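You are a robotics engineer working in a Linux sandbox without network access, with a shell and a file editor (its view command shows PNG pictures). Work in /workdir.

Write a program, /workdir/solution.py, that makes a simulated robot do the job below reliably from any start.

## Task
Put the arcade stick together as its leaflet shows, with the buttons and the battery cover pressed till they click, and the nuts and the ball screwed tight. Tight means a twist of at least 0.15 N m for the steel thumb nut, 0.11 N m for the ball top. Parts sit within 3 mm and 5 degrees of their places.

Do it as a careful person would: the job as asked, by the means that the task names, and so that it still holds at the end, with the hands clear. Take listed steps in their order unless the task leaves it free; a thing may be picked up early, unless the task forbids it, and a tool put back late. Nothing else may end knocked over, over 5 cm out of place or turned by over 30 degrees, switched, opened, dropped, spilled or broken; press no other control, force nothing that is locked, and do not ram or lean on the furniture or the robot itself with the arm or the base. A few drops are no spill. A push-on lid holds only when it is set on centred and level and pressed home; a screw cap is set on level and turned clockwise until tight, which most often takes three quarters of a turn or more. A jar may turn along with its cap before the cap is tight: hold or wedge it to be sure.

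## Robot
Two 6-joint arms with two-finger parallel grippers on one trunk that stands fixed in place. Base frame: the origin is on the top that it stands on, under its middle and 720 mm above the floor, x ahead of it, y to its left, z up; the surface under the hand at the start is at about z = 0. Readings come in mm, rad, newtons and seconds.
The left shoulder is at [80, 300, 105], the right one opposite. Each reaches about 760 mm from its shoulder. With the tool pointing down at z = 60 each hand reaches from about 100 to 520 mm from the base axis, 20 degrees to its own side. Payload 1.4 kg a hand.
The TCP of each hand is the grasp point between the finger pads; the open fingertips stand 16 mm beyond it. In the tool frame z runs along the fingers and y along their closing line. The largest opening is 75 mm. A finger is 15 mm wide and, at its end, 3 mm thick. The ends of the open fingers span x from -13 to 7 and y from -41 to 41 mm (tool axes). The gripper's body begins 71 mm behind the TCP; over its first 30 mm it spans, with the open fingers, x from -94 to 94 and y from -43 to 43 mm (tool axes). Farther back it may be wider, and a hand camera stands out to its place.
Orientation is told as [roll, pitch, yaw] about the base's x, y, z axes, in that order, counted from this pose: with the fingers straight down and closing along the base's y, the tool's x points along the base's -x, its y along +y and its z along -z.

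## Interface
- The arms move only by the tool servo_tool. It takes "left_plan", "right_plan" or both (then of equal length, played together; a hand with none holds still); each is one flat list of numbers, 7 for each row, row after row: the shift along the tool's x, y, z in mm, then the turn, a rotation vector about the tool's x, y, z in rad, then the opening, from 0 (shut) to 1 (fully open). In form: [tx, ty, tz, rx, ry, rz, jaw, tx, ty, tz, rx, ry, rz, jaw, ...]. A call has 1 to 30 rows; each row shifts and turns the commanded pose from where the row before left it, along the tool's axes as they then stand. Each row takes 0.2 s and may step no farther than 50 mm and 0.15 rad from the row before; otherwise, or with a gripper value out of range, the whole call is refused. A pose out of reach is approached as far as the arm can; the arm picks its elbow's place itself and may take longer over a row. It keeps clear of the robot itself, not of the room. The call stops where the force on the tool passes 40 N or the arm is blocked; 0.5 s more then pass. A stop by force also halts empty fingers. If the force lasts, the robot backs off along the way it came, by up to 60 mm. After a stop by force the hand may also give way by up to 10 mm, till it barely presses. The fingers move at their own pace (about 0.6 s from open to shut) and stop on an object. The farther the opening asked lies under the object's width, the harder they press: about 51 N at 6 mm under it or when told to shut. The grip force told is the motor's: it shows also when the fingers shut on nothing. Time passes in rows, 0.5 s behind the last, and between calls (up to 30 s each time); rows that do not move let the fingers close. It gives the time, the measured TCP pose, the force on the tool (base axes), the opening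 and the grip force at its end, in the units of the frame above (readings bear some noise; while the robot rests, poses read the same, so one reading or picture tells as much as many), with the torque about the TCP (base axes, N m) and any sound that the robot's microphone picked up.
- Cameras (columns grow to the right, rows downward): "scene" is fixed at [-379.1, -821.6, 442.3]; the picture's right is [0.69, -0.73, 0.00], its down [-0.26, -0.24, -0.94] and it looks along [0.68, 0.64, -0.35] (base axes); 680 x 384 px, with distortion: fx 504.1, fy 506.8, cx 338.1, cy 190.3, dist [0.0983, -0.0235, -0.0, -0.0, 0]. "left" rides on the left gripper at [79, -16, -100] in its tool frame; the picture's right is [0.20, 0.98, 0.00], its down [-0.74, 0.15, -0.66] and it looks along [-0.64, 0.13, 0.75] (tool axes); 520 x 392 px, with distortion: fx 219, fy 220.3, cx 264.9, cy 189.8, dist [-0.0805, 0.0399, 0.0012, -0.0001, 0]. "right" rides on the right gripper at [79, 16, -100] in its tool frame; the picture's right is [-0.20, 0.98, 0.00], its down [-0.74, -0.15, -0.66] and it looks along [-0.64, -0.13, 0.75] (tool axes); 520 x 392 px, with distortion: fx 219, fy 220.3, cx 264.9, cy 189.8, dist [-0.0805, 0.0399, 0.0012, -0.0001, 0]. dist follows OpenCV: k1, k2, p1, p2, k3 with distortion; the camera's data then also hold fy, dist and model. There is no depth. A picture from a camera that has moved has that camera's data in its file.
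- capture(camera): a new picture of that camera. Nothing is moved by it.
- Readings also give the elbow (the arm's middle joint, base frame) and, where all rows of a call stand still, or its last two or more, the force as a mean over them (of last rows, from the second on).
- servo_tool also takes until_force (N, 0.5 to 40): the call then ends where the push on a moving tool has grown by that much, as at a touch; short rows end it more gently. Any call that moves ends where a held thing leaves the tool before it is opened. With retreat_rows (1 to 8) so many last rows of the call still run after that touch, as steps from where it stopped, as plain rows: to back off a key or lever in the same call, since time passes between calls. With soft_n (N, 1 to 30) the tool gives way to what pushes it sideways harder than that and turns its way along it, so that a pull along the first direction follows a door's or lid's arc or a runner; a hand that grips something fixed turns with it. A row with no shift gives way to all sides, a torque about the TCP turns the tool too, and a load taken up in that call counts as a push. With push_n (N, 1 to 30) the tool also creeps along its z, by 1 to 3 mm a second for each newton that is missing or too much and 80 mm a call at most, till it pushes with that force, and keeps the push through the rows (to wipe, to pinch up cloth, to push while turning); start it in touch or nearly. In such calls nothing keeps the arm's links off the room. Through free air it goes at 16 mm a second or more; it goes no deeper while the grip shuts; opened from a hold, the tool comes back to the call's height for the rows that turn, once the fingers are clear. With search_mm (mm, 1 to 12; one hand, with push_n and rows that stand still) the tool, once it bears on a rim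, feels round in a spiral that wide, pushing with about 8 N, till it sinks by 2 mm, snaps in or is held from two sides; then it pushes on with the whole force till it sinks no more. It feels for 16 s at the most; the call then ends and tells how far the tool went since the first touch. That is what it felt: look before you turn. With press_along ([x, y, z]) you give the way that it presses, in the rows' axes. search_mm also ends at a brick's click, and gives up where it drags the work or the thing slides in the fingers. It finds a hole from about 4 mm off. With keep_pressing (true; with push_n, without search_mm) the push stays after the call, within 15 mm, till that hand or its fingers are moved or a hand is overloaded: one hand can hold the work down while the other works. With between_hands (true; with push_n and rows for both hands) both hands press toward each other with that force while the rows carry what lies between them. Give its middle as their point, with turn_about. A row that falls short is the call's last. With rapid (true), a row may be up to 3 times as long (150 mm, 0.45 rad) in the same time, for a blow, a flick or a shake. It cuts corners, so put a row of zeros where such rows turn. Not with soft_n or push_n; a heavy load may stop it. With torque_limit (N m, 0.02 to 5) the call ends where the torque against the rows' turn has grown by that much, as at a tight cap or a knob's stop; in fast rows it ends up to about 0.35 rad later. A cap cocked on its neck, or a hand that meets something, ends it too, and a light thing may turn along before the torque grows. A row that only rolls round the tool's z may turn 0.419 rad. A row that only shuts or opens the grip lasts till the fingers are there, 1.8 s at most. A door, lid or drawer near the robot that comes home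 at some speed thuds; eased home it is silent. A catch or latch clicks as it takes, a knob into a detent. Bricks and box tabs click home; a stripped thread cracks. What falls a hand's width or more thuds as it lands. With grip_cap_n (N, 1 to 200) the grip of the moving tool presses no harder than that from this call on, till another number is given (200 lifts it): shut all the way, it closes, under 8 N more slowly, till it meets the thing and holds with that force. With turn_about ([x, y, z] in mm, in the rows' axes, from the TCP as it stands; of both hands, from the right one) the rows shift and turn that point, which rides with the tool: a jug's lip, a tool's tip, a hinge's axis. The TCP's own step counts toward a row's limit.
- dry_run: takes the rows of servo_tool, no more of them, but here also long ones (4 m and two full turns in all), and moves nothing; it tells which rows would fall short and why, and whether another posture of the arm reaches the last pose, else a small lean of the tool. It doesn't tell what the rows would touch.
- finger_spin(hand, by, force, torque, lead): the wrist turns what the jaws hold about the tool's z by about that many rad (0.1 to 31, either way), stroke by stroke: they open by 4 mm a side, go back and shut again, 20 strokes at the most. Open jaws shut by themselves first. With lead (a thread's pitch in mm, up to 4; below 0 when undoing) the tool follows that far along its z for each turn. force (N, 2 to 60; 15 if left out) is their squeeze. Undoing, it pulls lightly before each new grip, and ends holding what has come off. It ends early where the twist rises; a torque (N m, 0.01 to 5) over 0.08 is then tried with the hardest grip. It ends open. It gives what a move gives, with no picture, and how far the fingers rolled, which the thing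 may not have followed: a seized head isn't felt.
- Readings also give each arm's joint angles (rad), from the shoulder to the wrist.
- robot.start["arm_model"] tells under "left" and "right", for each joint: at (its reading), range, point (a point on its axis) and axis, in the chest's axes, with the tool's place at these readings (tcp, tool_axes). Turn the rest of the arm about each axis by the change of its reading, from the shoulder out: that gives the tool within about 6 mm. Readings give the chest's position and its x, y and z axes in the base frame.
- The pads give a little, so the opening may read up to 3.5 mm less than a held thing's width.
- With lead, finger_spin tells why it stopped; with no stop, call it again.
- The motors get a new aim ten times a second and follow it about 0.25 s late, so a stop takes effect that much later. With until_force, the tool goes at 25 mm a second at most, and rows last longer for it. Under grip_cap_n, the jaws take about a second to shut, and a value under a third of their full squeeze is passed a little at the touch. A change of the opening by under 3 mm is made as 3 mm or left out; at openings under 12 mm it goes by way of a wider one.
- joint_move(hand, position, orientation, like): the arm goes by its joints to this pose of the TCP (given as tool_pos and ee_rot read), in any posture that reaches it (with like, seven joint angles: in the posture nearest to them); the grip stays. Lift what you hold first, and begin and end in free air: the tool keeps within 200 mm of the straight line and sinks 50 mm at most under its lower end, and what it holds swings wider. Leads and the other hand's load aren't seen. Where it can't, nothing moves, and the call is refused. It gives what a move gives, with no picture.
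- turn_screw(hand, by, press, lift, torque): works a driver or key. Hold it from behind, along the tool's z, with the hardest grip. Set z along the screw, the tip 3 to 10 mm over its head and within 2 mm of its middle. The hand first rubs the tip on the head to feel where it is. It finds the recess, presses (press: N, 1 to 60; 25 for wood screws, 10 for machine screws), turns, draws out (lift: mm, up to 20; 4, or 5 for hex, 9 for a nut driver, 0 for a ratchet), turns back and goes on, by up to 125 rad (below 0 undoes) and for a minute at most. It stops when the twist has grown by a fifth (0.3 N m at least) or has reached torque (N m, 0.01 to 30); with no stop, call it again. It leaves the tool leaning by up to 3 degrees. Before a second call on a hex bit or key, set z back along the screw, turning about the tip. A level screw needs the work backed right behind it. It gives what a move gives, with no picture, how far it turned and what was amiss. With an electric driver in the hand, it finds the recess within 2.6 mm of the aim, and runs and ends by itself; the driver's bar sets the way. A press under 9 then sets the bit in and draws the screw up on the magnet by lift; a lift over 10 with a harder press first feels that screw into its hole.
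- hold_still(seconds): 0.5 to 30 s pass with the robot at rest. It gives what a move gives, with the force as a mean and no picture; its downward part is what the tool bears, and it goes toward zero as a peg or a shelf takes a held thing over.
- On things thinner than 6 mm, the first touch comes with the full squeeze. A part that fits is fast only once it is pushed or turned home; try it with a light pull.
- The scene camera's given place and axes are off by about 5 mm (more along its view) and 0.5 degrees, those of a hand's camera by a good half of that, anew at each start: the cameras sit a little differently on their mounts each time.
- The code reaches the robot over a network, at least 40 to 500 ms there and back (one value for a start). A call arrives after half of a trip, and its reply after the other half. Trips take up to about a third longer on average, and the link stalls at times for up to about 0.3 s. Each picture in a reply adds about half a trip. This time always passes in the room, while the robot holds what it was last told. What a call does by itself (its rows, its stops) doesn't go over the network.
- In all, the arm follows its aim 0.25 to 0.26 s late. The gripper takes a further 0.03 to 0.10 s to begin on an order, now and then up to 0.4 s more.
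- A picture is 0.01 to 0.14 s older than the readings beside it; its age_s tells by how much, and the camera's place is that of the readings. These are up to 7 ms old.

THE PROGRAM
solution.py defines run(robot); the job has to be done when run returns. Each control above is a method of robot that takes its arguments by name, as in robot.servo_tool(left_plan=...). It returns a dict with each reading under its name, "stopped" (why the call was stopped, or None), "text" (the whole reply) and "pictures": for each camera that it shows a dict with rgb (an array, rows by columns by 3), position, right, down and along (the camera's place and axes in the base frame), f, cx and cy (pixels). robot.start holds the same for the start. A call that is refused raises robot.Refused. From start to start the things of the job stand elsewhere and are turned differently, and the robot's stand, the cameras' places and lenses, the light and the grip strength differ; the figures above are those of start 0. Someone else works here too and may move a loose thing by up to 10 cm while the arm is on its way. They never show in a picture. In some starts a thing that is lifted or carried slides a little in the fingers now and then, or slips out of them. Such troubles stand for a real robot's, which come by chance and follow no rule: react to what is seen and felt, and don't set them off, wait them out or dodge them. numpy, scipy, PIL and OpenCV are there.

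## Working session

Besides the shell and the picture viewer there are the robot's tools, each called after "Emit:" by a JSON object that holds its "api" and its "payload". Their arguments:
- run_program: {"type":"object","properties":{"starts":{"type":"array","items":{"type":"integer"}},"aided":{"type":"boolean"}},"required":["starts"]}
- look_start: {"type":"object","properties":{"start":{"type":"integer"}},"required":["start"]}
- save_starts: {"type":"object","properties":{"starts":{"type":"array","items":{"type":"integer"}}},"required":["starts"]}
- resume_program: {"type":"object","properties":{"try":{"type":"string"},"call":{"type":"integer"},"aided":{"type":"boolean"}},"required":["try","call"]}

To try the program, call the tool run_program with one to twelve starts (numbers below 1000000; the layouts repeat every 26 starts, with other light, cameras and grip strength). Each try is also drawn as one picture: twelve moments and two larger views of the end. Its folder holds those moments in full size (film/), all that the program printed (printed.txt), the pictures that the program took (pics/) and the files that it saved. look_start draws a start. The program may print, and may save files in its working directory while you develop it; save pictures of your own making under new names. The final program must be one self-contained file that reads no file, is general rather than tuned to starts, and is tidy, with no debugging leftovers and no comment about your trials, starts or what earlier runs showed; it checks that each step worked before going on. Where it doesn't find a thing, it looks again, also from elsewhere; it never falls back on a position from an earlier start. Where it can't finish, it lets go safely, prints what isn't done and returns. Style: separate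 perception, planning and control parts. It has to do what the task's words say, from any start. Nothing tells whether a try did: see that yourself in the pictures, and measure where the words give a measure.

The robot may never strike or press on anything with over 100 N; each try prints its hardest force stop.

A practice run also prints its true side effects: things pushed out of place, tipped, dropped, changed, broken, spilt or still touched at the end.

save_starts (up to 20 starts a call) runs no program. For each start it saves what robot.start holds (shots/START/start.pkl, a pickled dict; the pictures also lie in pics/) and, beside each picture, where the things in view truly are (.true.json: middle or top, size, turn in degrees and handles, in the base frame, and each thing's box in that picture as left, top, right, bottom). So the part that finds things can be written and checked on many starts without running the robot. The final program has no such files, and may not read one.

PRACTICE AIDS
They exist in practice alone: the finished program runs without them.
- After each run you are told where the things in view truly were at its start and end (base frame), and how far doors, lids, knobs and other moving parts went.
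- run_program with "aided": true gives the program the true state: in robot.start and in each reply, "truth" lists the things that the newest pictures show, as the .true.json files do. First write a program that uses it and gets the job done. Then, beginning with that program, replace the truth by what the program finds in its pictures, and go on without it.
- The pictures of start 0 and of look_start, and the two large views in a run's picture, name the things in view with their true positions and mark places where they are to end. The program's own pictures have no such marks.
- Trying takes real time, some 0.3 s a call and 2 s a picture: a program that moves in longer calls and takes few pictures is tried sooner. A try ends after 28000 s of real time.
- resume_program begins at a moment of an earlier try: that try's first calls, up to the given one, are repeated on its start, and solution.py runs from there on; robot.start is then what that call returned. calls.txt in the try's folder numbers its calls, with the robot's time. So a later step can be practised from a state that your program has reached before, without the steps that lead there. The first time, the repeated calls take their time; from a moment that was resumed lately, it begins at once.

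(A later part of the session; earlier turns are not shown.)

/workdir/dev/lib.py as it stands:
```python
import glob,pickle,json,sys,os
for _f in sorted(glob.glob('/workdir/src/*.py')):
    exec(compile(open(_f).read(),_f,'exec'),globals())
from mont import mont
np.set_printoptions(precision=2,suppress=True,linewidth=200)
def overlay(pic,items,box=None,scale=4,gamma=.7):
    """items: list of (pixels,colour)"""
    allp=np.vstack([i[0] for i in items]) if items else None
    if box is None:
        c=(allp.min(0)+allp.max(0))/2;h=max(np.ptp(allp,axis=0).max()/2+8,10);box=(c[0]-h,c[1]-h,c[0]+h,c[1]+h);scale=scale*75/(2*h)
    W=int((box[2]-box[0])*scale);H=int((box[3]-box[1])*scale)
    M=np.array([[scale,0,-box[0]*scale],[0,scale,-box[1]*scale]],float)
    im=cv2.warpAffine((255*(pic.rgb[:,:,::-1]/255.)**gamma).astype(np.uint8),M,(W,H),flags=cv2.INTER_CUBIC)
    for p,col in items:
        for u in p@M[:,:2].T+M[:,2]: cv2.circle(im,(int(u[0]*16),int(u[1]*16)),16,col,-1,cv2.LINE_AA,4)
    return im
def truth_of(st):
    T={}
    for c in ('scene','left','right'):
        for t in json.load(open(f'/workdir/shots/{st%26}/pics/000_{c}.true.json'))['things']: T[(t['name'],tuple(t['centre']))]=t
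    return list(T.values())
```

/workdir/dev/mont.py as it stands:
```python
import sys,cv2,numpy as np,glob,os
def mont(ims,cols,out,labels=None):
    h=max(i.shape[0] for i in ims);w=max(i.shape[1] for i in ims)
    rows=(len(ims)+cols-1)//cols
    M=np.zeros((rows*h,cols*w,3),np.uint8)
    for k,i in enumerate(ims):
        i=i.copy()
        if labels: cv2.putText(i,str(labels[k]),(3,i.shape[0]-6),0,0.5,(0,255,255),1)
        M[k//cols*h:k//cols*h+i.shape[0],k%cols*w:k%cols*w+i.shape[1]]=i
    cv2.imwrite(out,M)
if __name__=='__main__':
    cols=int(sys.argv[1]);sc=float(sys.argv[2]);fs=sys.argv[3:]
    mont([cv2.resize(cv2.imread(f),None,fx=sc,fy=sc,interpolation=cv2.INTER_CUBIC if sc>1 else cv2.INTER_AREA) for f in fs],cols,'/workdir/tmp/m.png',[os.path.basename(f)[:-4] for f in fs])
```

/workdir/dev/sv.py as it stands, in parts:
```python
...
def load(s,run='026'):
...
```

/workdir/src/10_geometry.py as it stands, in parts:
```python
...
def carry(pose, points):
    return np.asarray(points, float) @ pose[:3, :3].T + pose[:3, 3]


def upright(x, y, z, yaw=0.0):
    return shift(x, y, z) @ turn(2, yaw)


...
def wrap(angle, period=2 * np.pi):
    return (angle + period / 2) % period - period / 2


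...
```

```bash
cd /workdir; echo $PYTHONPATH; export OMP_NUM_THREADS=1; (python dev/t11.py 1 2 6 10 12 13 > tmp/a.txt 2>&1 &  python dev/t11.py 17 20 23 24 25 > tmp/b.txt 2>&1; wait); cat tmp/a.txt tmp/b.txt
```

```text
1 ....xxxxxx xxxx xxxxxxxx places 1 16 t 3 7 1 whi0.99 whi0.97 gre0.90 yel0.92 red0.93 pur0.90 ora0.90 blu0.97 bat0.95 bat0.95 joy0.93 thu0.97 thu0.96 sha0.97 dus0.98 bal0.99
2 ....xxxxxx ...x xxxxxxxx places 1 16 t 3 6 1 whi0.99 whi0.98 gre0.90 yel0.96 red0.92 pur1.00 ora0.93 blu0.97 bat0.96 bat0.90 joy0.88 thu0.98 thu0.94 sha0.99 dus0.97 bal0.96
6 ....xxxxxx xx.x xxxxxxxx places 1 16 t 3 7 1 whi0.99 whi0.97 gre0.89 yel0.98 red0.91 pur0.95 ora0.94 blu0.96 bat0.99 bat0.87 joy0.91 thu0.99 thu0.98 sha1.00 dus0.99 bal0.99
10 ...xxxxxxx .xx xxxxxxxx places 1 16 t 3 6 1 whi0.99 whi0.97 gre0.97 yel0.97 red0.82 pur0.97 ora0.96 blu1.00 bat0.96 bat0.85 joy0.90 thu0.96 thu0.93 sha0.93 dus0.93 bal0.96!!999@[470.   9.]
12 ....xxxxxx xx.x xxxxxxxx places 1 16 t 3 6 1 whi1.00 whi0.98 gre0.90 yel0.94 red0.87 pur0.95 ora0.96 blu0.99 bat0.97 bat0.89 joy0.89 thu0.96 thu0.95 sha0.97 dus0.97 bal0.97!!999@[412. -28.]
13 ....xxxxxx ..xx xxxxxxxx places 1 16 t 3 7 1 whi0.99 whi0.98 gre0.91 yel0.94 red0.85 pur1.00 ora0.96 blu0.98 bat0.88 bat0.93 joy0.84 thu0.97 thu0.96 sha0.88 dus0.95 bal0.97
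17 ....xxxxxx xx.x xxxxxxxx places 1 16 t 5 7 1 whi1.00 whi0.99 gre0.94 yel0.95 red0.85 pur1.00 ora0.92 blu0.97 bat0.94 bat0.90 joy0.88 thu0.96 thu0.91 sha0.90 dus0.97 bal0.99
20 ....xxxxxx xx.x xxxxxxxx places 1 16 t 3 6 1 whi1.00 whi0.98 gre0.91 yel0.87 red0.92 pur0.97 ora0.98 blu0.98 bat0.95 bat0.84 joy0.87 thu0.94 thu0.94 sha0.96 dus1.00 bal0.98
23 ....x...xx xx.xxxx xxxxxxxx places 1 16 t 3 6 1 whi1.00 whi0.97 gre0.89 yel0.96 red0.87 pur0.96 ora0.95 blu0.97 bat0.99 bat0.92 joy0.92 thu0.98 thu0.96 sha0.99 dus1.00 bal0.99
24 ......xxxx ..xxxx xxxxxxxx places 1 16 t 3 6 1 whi1.00 whi1.00 gre0.83 yel0.94 red0.94 pur1.00 ora0.91 blu1.00 bat0.92 bat0.76 joy0.92 thu1.00 thu0.96 sha0.94 dus0.93 bal1.00
25 ....xxxxxx xx.x xxxxxxxx places 1 16 t 4 7 1 whi0.99 whi0.98 gre0.85 yel0.91 red0.88 pur0.99 ora0.95 blu0.97 bat0.99 bat0.86 joy0.83 thu0.97 thu0.95 sha0.91 dus0.97 bal0.95
```

```bash
cd /workdir; export OMP_NUM_THREADS=1; time python dev/guard.py 2>&1 | head -40; cat solution.py | head -50
```

```text
806 open-narrow [-11.   0.  13.  24.  27.  31.]
[ 65.27 -75.76   7.67 -73.67 -73.67  76.22  16.51 -93.69  17.63  35.76  75.17 117.31  74.07  60.71 162.83 -25.5   -9.31  11.21]
[-19.99 -11.51  -5.22   0.15   4.54  11.83  25.26]
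[-46.75   1.   110.     0.    11.36 102.  ] 25.3  23 16
[-60.68   1.    30.    32.    35.94 142.  ] -20.0  -29 -21
[  0.   1. 120.  32.  22. 162.] -18.7  61 -28
[  0.   1.  15. -16. -44.  73.] -17.8  -11 -27
[-88.59   1.    15.   -16.   -20.84 113.  ] -16.5  -26 -8
[-70.   1. 120.   0.   0.  84.] 16.2  33 7
[-89.97   1.    60.     0.    22.68 147.  ] -16.0  6 -25
[  0.   1.  80. -16.   0. 100.] 15.7  41 6
[ -3.25   1.    80.   -16.     5.46 103.  ] 15.7  42 6
[  0.   1.  80. -16.  22. 100.] 15.7  27 6
[ 11.22   1.    20.   -16.   -35.72  72.  ] -14.3  -3 -24
[ 17.48   1.   110.    32.    15.66 182.  ] -13.8  51 -23
[  0.   1. 120.  16.   0. 109.] 13.7  65 4
[  0.   1.  80.  16.  22. 167.] -13.7  53 -23
[ 22.96   1.   110.     0.    18.56  95.  ] 13.6  24 4
[  0.   1.  15.  16.   0. 197.] 13.5  32 4
[  0.   1. 120.   0.   0.  80.] 13.1  41 4
[  0.   1. 120.   0.   0.  80.] 13.1  41 4
[ 18.86   1.    30.   -32.   -30.92  65.  ] -13.1  -8 -22
[  0.   1.  15.  32. -44. 123.] -12.8  -22 -10
[-24.05   1.    20.    16.     0.2  196.  ] 12.4  25 3
[  0.   1.  15.  32.  22. 190.] -11.6  -1 -21
[-62.56   1.    30.    32.    63.19 146.  ] -11.4  -21 -5
[  0.   1. 120.  32.   0. 175.] -11.3  61 -21
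[ 30.28   1.    20.    32.   -49.11 134.  ] -11.2  -21 -8
import sys
sys.path.insert(0,'/workdir/dev')
from lib import *
import re
def run(robot):
    j=Assembly(robot);h=j.hand;pl=j.planner;rng=np.random.default_rng(0)
    h.go([pl.raised(j.arm.tool,180),pl.raised(hand_pose((280,-350,0),0),180)]);h.go([hand_pose((290,-300,150),0)])
    now=tool_at(j.arm.aim);out=[]
    for op in (1,.3):
        j.arm.grip(75*op);rng=np.random.default_rng(0)
        for k in range(350):
            b=rng.uniform(-90,60);z=rng.choice([15,20,30,45,60,80,110,140]);lean=rng.choice([-32,-16,-16,0,0,0,16,32]);roll=rng.uniform(-105,105)
            P=lambda r,z,ro=roll,le=lean:hand_pose((60+r*np.cos(b*DEG),-300+r*np.sin(b*DEG),z),(b+ro)*DEG,le*DEG)
            W=[now,hand_pose((60+250*np.cos(b*DEG/2),-300+250*np.sin(b*DEG/2),130),b*DEG/2),P(250,120,0,0),P(230,z)]+[P(r,z) for r in range(220,59,-10)]
            rows=np.concatenate([np.r_[step_of(inverse(p)@q),op] for p,q in zip(W,W[1:])])
            try: t=robot.dry_run(right_plan=rows.round(5).tolist())['text']
            except robot.Refused as e: t='REF '+str(e)
            out.append((b,op,z,lean,roll,t))
    pickle.dump(out,open('dry.pkl','wb'))
real	0m23.802s
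user	0m21.156s
sys	0m2.610s
```

```bash
cd /workdir; cat > dev/t20.py <<'EOF'
from lib import *
for s in range(26):
    T=truth_of(s);c=[t for t in T if 'case' in t['name']][0]
    C=upright(*c['centre'][:2],46,c['yaw']*DEG)
    slots=[np.hypot(*(carry(C,[*st.place,0])[:2]-ARM_FOOT[:2])) for st in LEAFLET]
    o=[]
    for t in T:
        d=np.array(t['centre'][:2])-ARM_FOOT[:2];r=np.hypot(*d)
        if (r<175 or r>480) and 'case' not in t['name']: b=np.degrees(np.arctan2(d[1],d[0]));o.append(f"{t['name']} r{r:.0f} b{b:.0f} y{wrap((t['yaw']-b)*DEG,np.pi)/DEG:.0f}")
    print(s,'case',np.round(c['centre'][:2]),c['yaw'],'slot r %.0f..%.0f'%(min(slots),max(slots)),o)
EOF
python dev/t20.py
```

```text
0 case [ 242. -205.] -84.0 slot r 146..280 []
1 case [ 298. -205.] -92.0 slot r 189..331 ['battery pack r129 b-64 y-11', 'battery cover r105 b9 y89', 'steel thumb nut r501 b43 y55']
2 case [ 292. -161.] -97.0 slot r 181..356 ['shaft sleeve r488 b34 y33', 'steel thumb nut r499 b54 y33', 'steel thumb nut r513 b45 y70', 'ball top r548 b37 y56']
3 case [ 272. -206.] -99.0 slot r 152..315 ['battery pack r127 b-56 y-18']
4 case [ 251. -213.] -94.0 slot r 139..290 ['battery pack r136 b-66 y-59', 'battery cover r175 b-43 y-58']
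5 case [ 240. -211.] -87.0 slot r 139..277 ['battery pack r168 b-69 y0']
6 case [ 239. -211.] -91.0 slot r 131..279 ['battery cover r173 b-38 y-62', 'steel thumb nut r502 b45 y63']
7 case [ 296. -213.] -95.0 slot r 182..328 ['steel thumb nut r518 b36 y79']
8 case [ 345. -192.] -89.0 slot r 241..375 ['battery pack r139 b-41 y-83', 'steel thumb nut r530 b40 y39']
9 case [ 258. -207.] -95.0 slot r 144..300 ['steel thumb nut r508 b43 y25']
10 case [ 336. -203.] -91.0 slot r 228..364 ['battery cover r136 b-29 y-45', 'white arcade button r500 b-18 y-54']
11 case [ 317. -202.] -99.0 slot r 197..355 ['steel thumb nut r494 b29 y35', 'ball top r510 b38 y33']
12 case [ 275. -202.] -95.0 slot r 161..316 ['battery pack r96 b-48 y-55']
13 case [ 335. -155.] -90.0 slot r 234..389 ['shaft sleeve r522 b33 y72', 'battery cover r124 b9 y55', 'steel thumb nut r519 b51 y20', 'ball top r542 b39 y50']
14 case [ 297. -214.] -88.0 slot r 195..322 ['battery cover r111 b-49 y-14']
15 case [ 252. -203.] -98.0 slot r 133..299 []
16 case [ 305. -206.] -85.0 slot r 208..330 ['battery pack r132 b-49 y-22']
17 case [ 261. -202.] -94.0 slot r 149..304 []
18 case [ 269. -215.] -93.0 slot r 158..303 ['battery pack r118 b-56 y-2']
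19 case [ 263. -205.] -88.0 slot r 160..299 []
20 case [ 243. -205.] -92.0 slot r 134..287 ['battery pack r165 b-64 y-14', 'cover plate r737 b62 y28']
21 case [ 252. -199.] -86.0 slot r 153..293 ['battery pack r172 b-78 y15']
22 case [ 248. -209.] -90.0 slot r 142..287 ['battery cover r169 b-40 y-65']
23 case [ 248. -191.] -92.0 slot r 139..300 ['cover plate r737 b62 y28', 'switchboard base r694 b70 y20']
24 case [ 336. -145.] -93.0 slot r 233..398 ['shaft sleeve r531 b35 y39', 'ball top r535 b43 y77']
25 case [ 267. -204.] -93.0 slot r 156..307 ['steel thumb nut r518 b41 y76']
```

```bash
cd /workdir; for d in runs/026_start* runs/027_start*; do echo $d $(stat -c %y $d/solution.py | cut -c12-19) $(ls -lt --time-style=full-iso $d | sed -n 2p | awk '{print $7}' | cut -c1-8) $(ls -lt --time-style=full-iso $d | tail -1 | awk '{print $7}' | cut -c1-8); done; grep -m3 "short by" runs/027_start1/debug.txt | cut -c1-700; grep -m1 "passed its limit" runs/027_start1/debug.txt | cut -c1-900; grep "^===" runs/027_start0/debug.txt | tr '\n' ' '; python - <<'EOF'
import pickle
D=pickle.load(open('/workdir/runs/029_start1/dry.pkl','rb'))
import re,collections
c=collections.Counter(re.sub(r'-?[\d.]+','N',d[-1])[:330] for d in D)
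for k,v in c.most_common(8): print(v,k)
EOF
```

```text
runs/026_start1 08:27:12 08:28:27 00:00:00
runs/026_start10 08:27:12 08:28:20 00:00:00
runs/026_start12 08:28:13 08:29:15 00:00:00
runs/026_start13 08:28:08 08:29:11 00:00:00
runs/026_start14 08:28:12 08:28:21 00:00:00
runs/026_start17 08:27:42 08:28:48 00:00:00
runs/026_start2 08:27:41 08:28:50 00:00:00
runs/026_start20 08:27:41 08:28:47 00:00:00
runs/026_start23 08:27:39 08:28:47 00:00:00
runs/026_start24 08:27:11 08:28:20 00:00:00
runs/026_start25 08:28:13 08:29:16 00:00:00
runs/026_start6 08:27:11 08:28:23 00:00:00
runs/027_start0 08:55:31 09:28:46 00:00:00
runs/027_start1 08:55:31 09:02:24 00:00:00
runs/027_start13 08:55:31 09:08:57 00:00:00
    #40 t77 n6 tcp [ 100.1 -422.4   67.4] y15 F [ 2.  -0.3 10.9] Mz -0.06 w 75.0 g 0.2  ["right hand out of reach, approached as far as the arm can: row 6 (row 6: the arm would meet the robot's body; short by 4.0 mm and 0.0 rad)"]
    #42 t79 n4 tcp [  98.9 -418.6   66.9] y15 F [ 1.1  0.5 10. ] Mz -0.07 w 65.0 g 0.0  ["right hand out of reach, approached as far as the arm can: row 2 (row 2: the arm would meet the robot's body; short by 5.0 mm and 0.0 rad)"]
    #46 t84 n2 tcp [ 102.8 -420.5   42.9] y15 F [-0.9  0.4  0. ] Mz 0.05 w 65.0 g 0.1  ["right hand out of reach, approached as far as the arm can: row 2 (row 2: the arm would meet the robot's body; short by 4.0 mm and 0.0 rad)"]
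    #122 t238 n144 tcp [116.5 -79.4  17.8] y83 F [0.2 0.3 0.4] Mz 0.04 w 64.7 g 0.1  ['stops so far: 1, the hardest at 44 N', 'stopped in row 11 (right hand): the force on the tool passed its limit at 44 N (the readings are from after the stop); the commanded pose is now the measured one']
=== 0 battery pack t 50.4 === 1 battery cover t 98.2 === 2 white button t 135.0 === 3 white button t 166.5 === 4 green button t 201.1 === 5 yellow button t 235.4 === 6 red button t 262.1 === 7 purple button t 288.7 === 8 orange button t 318.3 === 9 blue button t 348.3 === 10 joystick unit t 374.4 === 11 thumb nut t 400.7 === 12 thumb nut t 683.3 === 13 shaft sleeve t 940.3 === 14 dust washer t 970.0 === 15 ball top t 1007.5 86 right hand would fall short: row N, N, N, N, N, N (row N: the arm would meet the robot's body; short by N mm and N rad; no clear posture reaches the last pose from here)
81 right hand would fall short: row N, N, N, N, N, N, N (row N: the arm would meet the robot's body; short by N mm and N rad; no clear posture reaches the last pose from here)
71 right hand would fall short: row N, N, N, N, N (row N: the arm would meet the robot's body; short by N mm and N rad; no clear posture reaches the last pose from here)
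57 right hand would fall short: row N, N, N, N, N, N, N, N (row N: the arm would meet the robot's body; short by N mm and N rad; no clear posture reaches the last pose from here)
54 right hand would fall short: row N, N, N, N (row N: the arm would meet the robot's body; short by N mm and N rad; no clear posture reaches the last pose from here)
45 right hand would fall short: row N, N, N (row N: the arm would meet the robot's body; short by N mm and N rad; no clear posture reaches the last pose from here)
32 right hand would fall short: row N, N, N, N, N, N, N, N, N (row N: the arm would meet the robot's body; short by N mm and N rad; no clear posture reaches the last pose from here)
29 right hand would fall short: row N, N, N, N, N, N, N, N, N, N (row N: the arm would meet the robot's body; short by N mm and N rad; no clear posture reaches the last pose from here)
```

```bash
cd /workdir; awk '/^=== 11/,/^=== 13/' runs/027_start0/debug.txt | grep -E "torque_limit|g (4|5|6)[0-9]\.|stroke|===" | sed -E 's/ +/ /g; s/\{.*\}//' | cut -c1-150 | awk 'NR<100' | grep -vE "part" | head -70; awk '/^=== 15/,0' runs/027_start0/debug.txt | tail -16 | sed -E 's/ +/ /g' | cut -c1-170; cat runs/027_start0/printed.txt
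```

```text
=== 11 thumb nut t 400.7
 stroke 19
 #351 t439 n18 tcp [ 176.9 -125.1 69. ] y57 F [1.7 0.4 1.3] Mz 0.09 w 20.7 g 23.6  
 #359 t454 n18 tcp [ 177.1 -124.9 68.1] y57 F [-0.2 -0.5 -0.3] Mz 0.07 w 21.3 g 24.3  
 #366 t467 n18 tcp [ 177.2 -124. 68.1] y57 F [ 1.4 -0.3 0.3] Mz 0.06 w 21.8 g 24.4  
 #373 t483 n18 tcp [ 177.5 -124.3 68.5] y57 F [0.5 1.3 0.3] Mz 0.03 w 21.8 g 23.0  
 #379 t496 n18 tcp [ 177.1 -125. 68.4] y57 F [-0.3 -0.8 0.8] Mz 0.05 w 20.8 g 22.3  
 #385 t508 n18 tcp [ 176.9 -124.5 67.9] y57 F [0.7 0.1 0.4] Mz 0.05 w 21.2 g 23.9  
 #391 t521 n18 tcp [ 176.6 -124.8 67.4] y57 F [-0.6 -0.8 0.4] Mz 0.07 w 21.8 g 24.0  
 #397 t536 n18 tcp [ 176.9 -124.2 68.3] y57 F [0.9 0.1 1.5] Mz 0.07 w 21.8 g 22.8  
 #403 t549 n18 tcp [ 176.8 -124.2 68.5] y57 F [-0.5 -0.4 -0.2] Mz 0.06 w 20.7 g 20.8  
 #409 t562 n18 tcp [ 176.4 -125.3 68. ] y57 F [-1.9 -1.6 -2.6] Mz 0.08 w 20.8 g 22.2  
 #415 t574 n18 tcp [ 177.5 -123.9 68.3] y57 F [0. 0.3 0.2] Mz 0.05 w 21.4 g 23.1  
 #422 t587 n18 tcp [ 177. -124.3 68. ] y57 F [-0.3 -1.2 -0.2] Mz 0.04 w 21.8 g 23.6  
 #428 t601 n18 tcp [ 177. -124.9 68.5] y57 F [-0.4 -1.4 0.8] Mz 0.01 w 21.8 g 22.8  
 #435 t617 n18 tcp [ 177.2 -123.9 68.1] y57 F [-0.6 -2.6 -0.1] Mz 0.04 w 20.7 g 21.7  
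 #441 t630 n18 tcp [ 177.3 -124. 67.8] y57 F [-1.4 -1. 0.2] Mz 0.03 w 20.7 g 21.9  
 #447 t642 n18 tcp [ 177.5 -124.5 68. ] y57 F [-0.5 -2.4 0.6] Mz 0.06 w 21.7 g 23.7  
 #453 t657 n18 tcp [ 176.9 -124.9 67.8] y57 F [-1.5 -2.7 0.4] Mz 0.02 w 22.0 g 24.0  
 #459 t670 n18 tcp [ 176.3 -123.1 67.9] y113 F [0. 1. 1.2] Mz -0.06 w 20.5 g 23.4  ['stopped in row 11 (right hand): the torque grew by the amount ask
 #464 t676 n1 tcp [ 176.9 -124.8 68.9] y-177 F [-1.3 1.3 1.6] Mz -0.06 w 21.7 g 50.6  
 #465 t677 n1 tcp [ 177.1 -125. 69.1] y177 F [ 0. -0.1 0.1] Mz 0.12 w 21.7 g 50.7 
 #466 t678 n2 tcp [ 176.4 -124.5 69. ] y171 F [ 0.7 -0.2 -0.2] Mz 0.22 w 21.7 g 51.2 
 #467 t679 n2 tcp [ 177. -124.8 68.9] y164 F [-0.6 -1.3 0.4] Mz 0.36 w 21.7 g 50.7 
 #468 t680 n2 tcp [ 177.1 -124.9 68.9] y157 F [-0.4 -4.2 -0.2] Mz 0.54 w 21.7 g 50.7 
 #469 t681 n1 tcp [ 177.2 -125. 68.9] y157 F [-0.4 -0.1 0. ] Mz -0.01 w 21.7 g 51.3 
=== 12 thumb nut t 683.3
 stroke 31
 #497 t723 n30 tcp [ 263.9 -113.9 68.4] y-76 F [0.8 1.2 0.7] Mz 0.04 w 20.8 g 21.8  
 #504 t741 n30 tcp [ 264.4 -114.9 67.9] y-76 F [1.9 2.5 1.2] Mz 0.04 w 21.8 g 24.5  
 #511 t762 n30 tcp [ 264.2 -115.7 68.6] y-76 F [ 0.9 -0.7 0.7] Mz 0.04 w 20.5 g 24.2  
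 #518 t782 n30 tcp [ 264.4 -115. 67.9] y-76 F [2.5 0.8 0.6] Mz 0.07 w 21.6 g 24.1  
 #525 t801 n30 tcp [ 264.7 -115.6 68.3] y-76 F [0.8 2.2 0.2] Mz 0.09 w 21.8 g 23.6  
 #532 t820 n30 tcp [ 264.4 -115.2 67.8] y-76 F [2.1 1.6 1.3] Mz 0.06 w 20.7 g 24.6  
 #539 t837 n30 tcp [ 264.1 -116. 67.5] y21 F [-1.5 -1.4 0.1] Mz -0.04 w 21.8 g 24.6  ['stopped in row 18 (right hand): the torque grew by the amount a
 #544 t844 n1 tcp [ 265.1 -116. 68.6] y133 F [2.2 1.1 0.5] Mz -0.03 w 21.1 g 50.9  
 #545 t845 n1 tcp [ 265.3 -116.2 68.6] y127 F [ 1.2 -2. -0.7] Mz 0.02 w 21.1 g 51.3 
 #546 t846 n1 tcp [ 264.7 -116.9 68.6] y120 F [-0.5 -1.8 -1.2] Mz 0.03 w 20.9 g 51.0 
 #547 t847 n1 tcp [ 265.4 -116.9 68.5] y113 F [-1.4 -2.3 -0.1] Mz 0.02 w 20.9 g 51.2 
 #548 t848 n1 tcp [ 264.9 -117.9 68.5] y106 F [-0.2 -1.2 -0.5] Mz 0.02 w 20.7 g 51.2 
 #549 t848 n1 tcp [ 264.8 -117.9 68.5] y99 F [-0.2 -1.4 -0.4] Mz 0.05 w 20.5 g 51.3 
 #550 t849 n2 tcp [ 264.3 -117.5 68.6] y92 F [-0.7 -1.7 0.4] Mz -0.02 w 20.5 g 50.8 
 #551 t850 n1 tcp [ 264.8 -117.6 68.6] y92 F [ 0.9 1. -0.7] Mz -0.02 w 20.5 g 51.0 
 #557 t862 n30 tcp [ 263.8 -114.7 68.4] y-76 F [-0.2 -0.2 2.6] Mz 0.04 w 20.8 g 24.1  
 #565 t886 n30 tcp [ 263.7 -114.6 68.2] y-76 F [1.7 0.1 0.6] Mz 0.05 w 21.8 g 24.4  
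 #572 t905 n30 tcp [ 264.2 -116.2 67.9] y-76 F [ 1.5 -0.8 1.1] Mz 0.07 w 20.5 g 23.6  
 #579 t924 n30 tcp [ 265.7 -116. 68.2] y-14 F [-1. 0. 0.4] Mz 0.0 w 21.4 g 24.3  ['stopped in row 22 (right hand): the torque grew by the amount asked
 #584 t933 n1 tcp [ 264.7 -115.8 68.9] y133 F [1.3 0.7 0.9] Mz 0.01 w 20.4 g 50.9  
 #585 t933 n1 tcp [ 264.1 -115.4 68.9] y128 F [-1.2 -4.3 0.4] Mz 0.15 w 20.4 g 51.2 
 #586 t934 n2 tcp [ 264.4 -115.6 68.9] y122 F [-0.3 -1.1 -0.1] Mz 0.19 w 20.3 g 50.3 
 #587 t935 n2 tcp [ 264.5 -116. 68.9] y115 F [-0.1 -1.6 0. ] Mz 0.25 w 20.3 g 51.5 
 #588 t936 n2 tcp [ 264.6 -115.6 68.9] y109 F [-0.6 -3.1 -0.3] Mz 0.38 w 20.3 g 50.9 
 #589 t937 n2 tcp [ 264.7 -115.6 69. ] y103 F [ 0.4 -0.1 0.7] Mz 0.52 w 20.4 g 50.7 
 #590 t938 n1 tcp [ 264.5 -115.2 69.2] y103 F [ 0.9 -0.3 -0.4] Mz 0.0 w 20.4 g 50.8 
=== 13 shaft sleeve t 940.3
 settled 0.8 -0.4
 #708 t1128 n1 tcp [ 220.8 -118.9 109.2] y168 F [-0.6 -1. 1.8] Mz 0.01 w 33.1 g 23.8 {'grip_cap_n': 25.0} 
 #709 t1135 n34 tcp [ 221.2 -118.6 108.8] y49 F [0.1 0.9 1.3] Mz -0.11 w 33.1 g 23.7 {'torque_limit': 0.12} ['stopped in row 18 (right hand): the torque grew by the amoun
 #710 t1136 n1 tcp [ 221.1 -118.5 108.8] y49 F [-1.2 0.3 -0.3] Mz -0.11 w 33.1 g 24.1 
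 #711 t1137 n1 tcp [ 220.9 -118.3 108.8] y49 F [-0.4 0.3 0.7] Mz -0.01 w 41.2 g 0.1 
 #712 t1142 n18 tcp [ 221.4 -119.3 110.7] y168 F [-0.1 0.7 -0.3] Mz -0.01 w 41.2 g 0.0 
 #713 t1142 n1 tcp [ 220.9 -119.4 108.6] y168 F [-1.5 -1. -1. ] Mz 0.05 w 41.2 g 0.1 
 #714 t1143 n1 tcp [ 221.5 -118.9 110.6] y167 F [0.7 2.1 0.9] Mz -0.02 w 41.2 g 0.1 
 settled 0.7 0.3
 #715 t1144 n1 tcp [ 220.6 -118.4 110.7] y167 F [ 0.1 -0.8 -0.2] Mz 0.04 w 32.9 g 50.7 {'grip_cap_n': 200.0} 
 #716 t1145 n1 tcp [ 220.7 -118.6 110.5] y161 F [-1.3 -2.7 -0.1] Mz 0.23 w 32.9 g 51.0 
 #717 t1146 n1 tcp [ 220.5 -118.5 110.8] y156 F [ 0.4 -4.6 0.1] Mz 0.6 w 32.9 g 51.5 
 #718 t1146 n1 tcp [ 220.6 -118.9 110.6] y156 F [1.7 0.3 0.3] Mz 0.17 w 32.9 g 50.2 
 #719 t1148 n1 tcp [ 220.7 -118.6 110.6] y156 F [1.4 0.8 1.8] Mz 0.03 w 41.0 g 0.1 
 #720 t1149 n4 tcp [ 220. -119.4 145.1] y156 F [-1. -2. -2.] Mz 0.04 w 41.0 g 0.2 
 #721 t1154 n23 tcp [ 253.5 -379.8 169.4] y0 F [0. 1.1 0.3] Mz -0.01 w 41.0 g 0.1 
The arcade stick is put together.
clock 1154.4 calls 721
```

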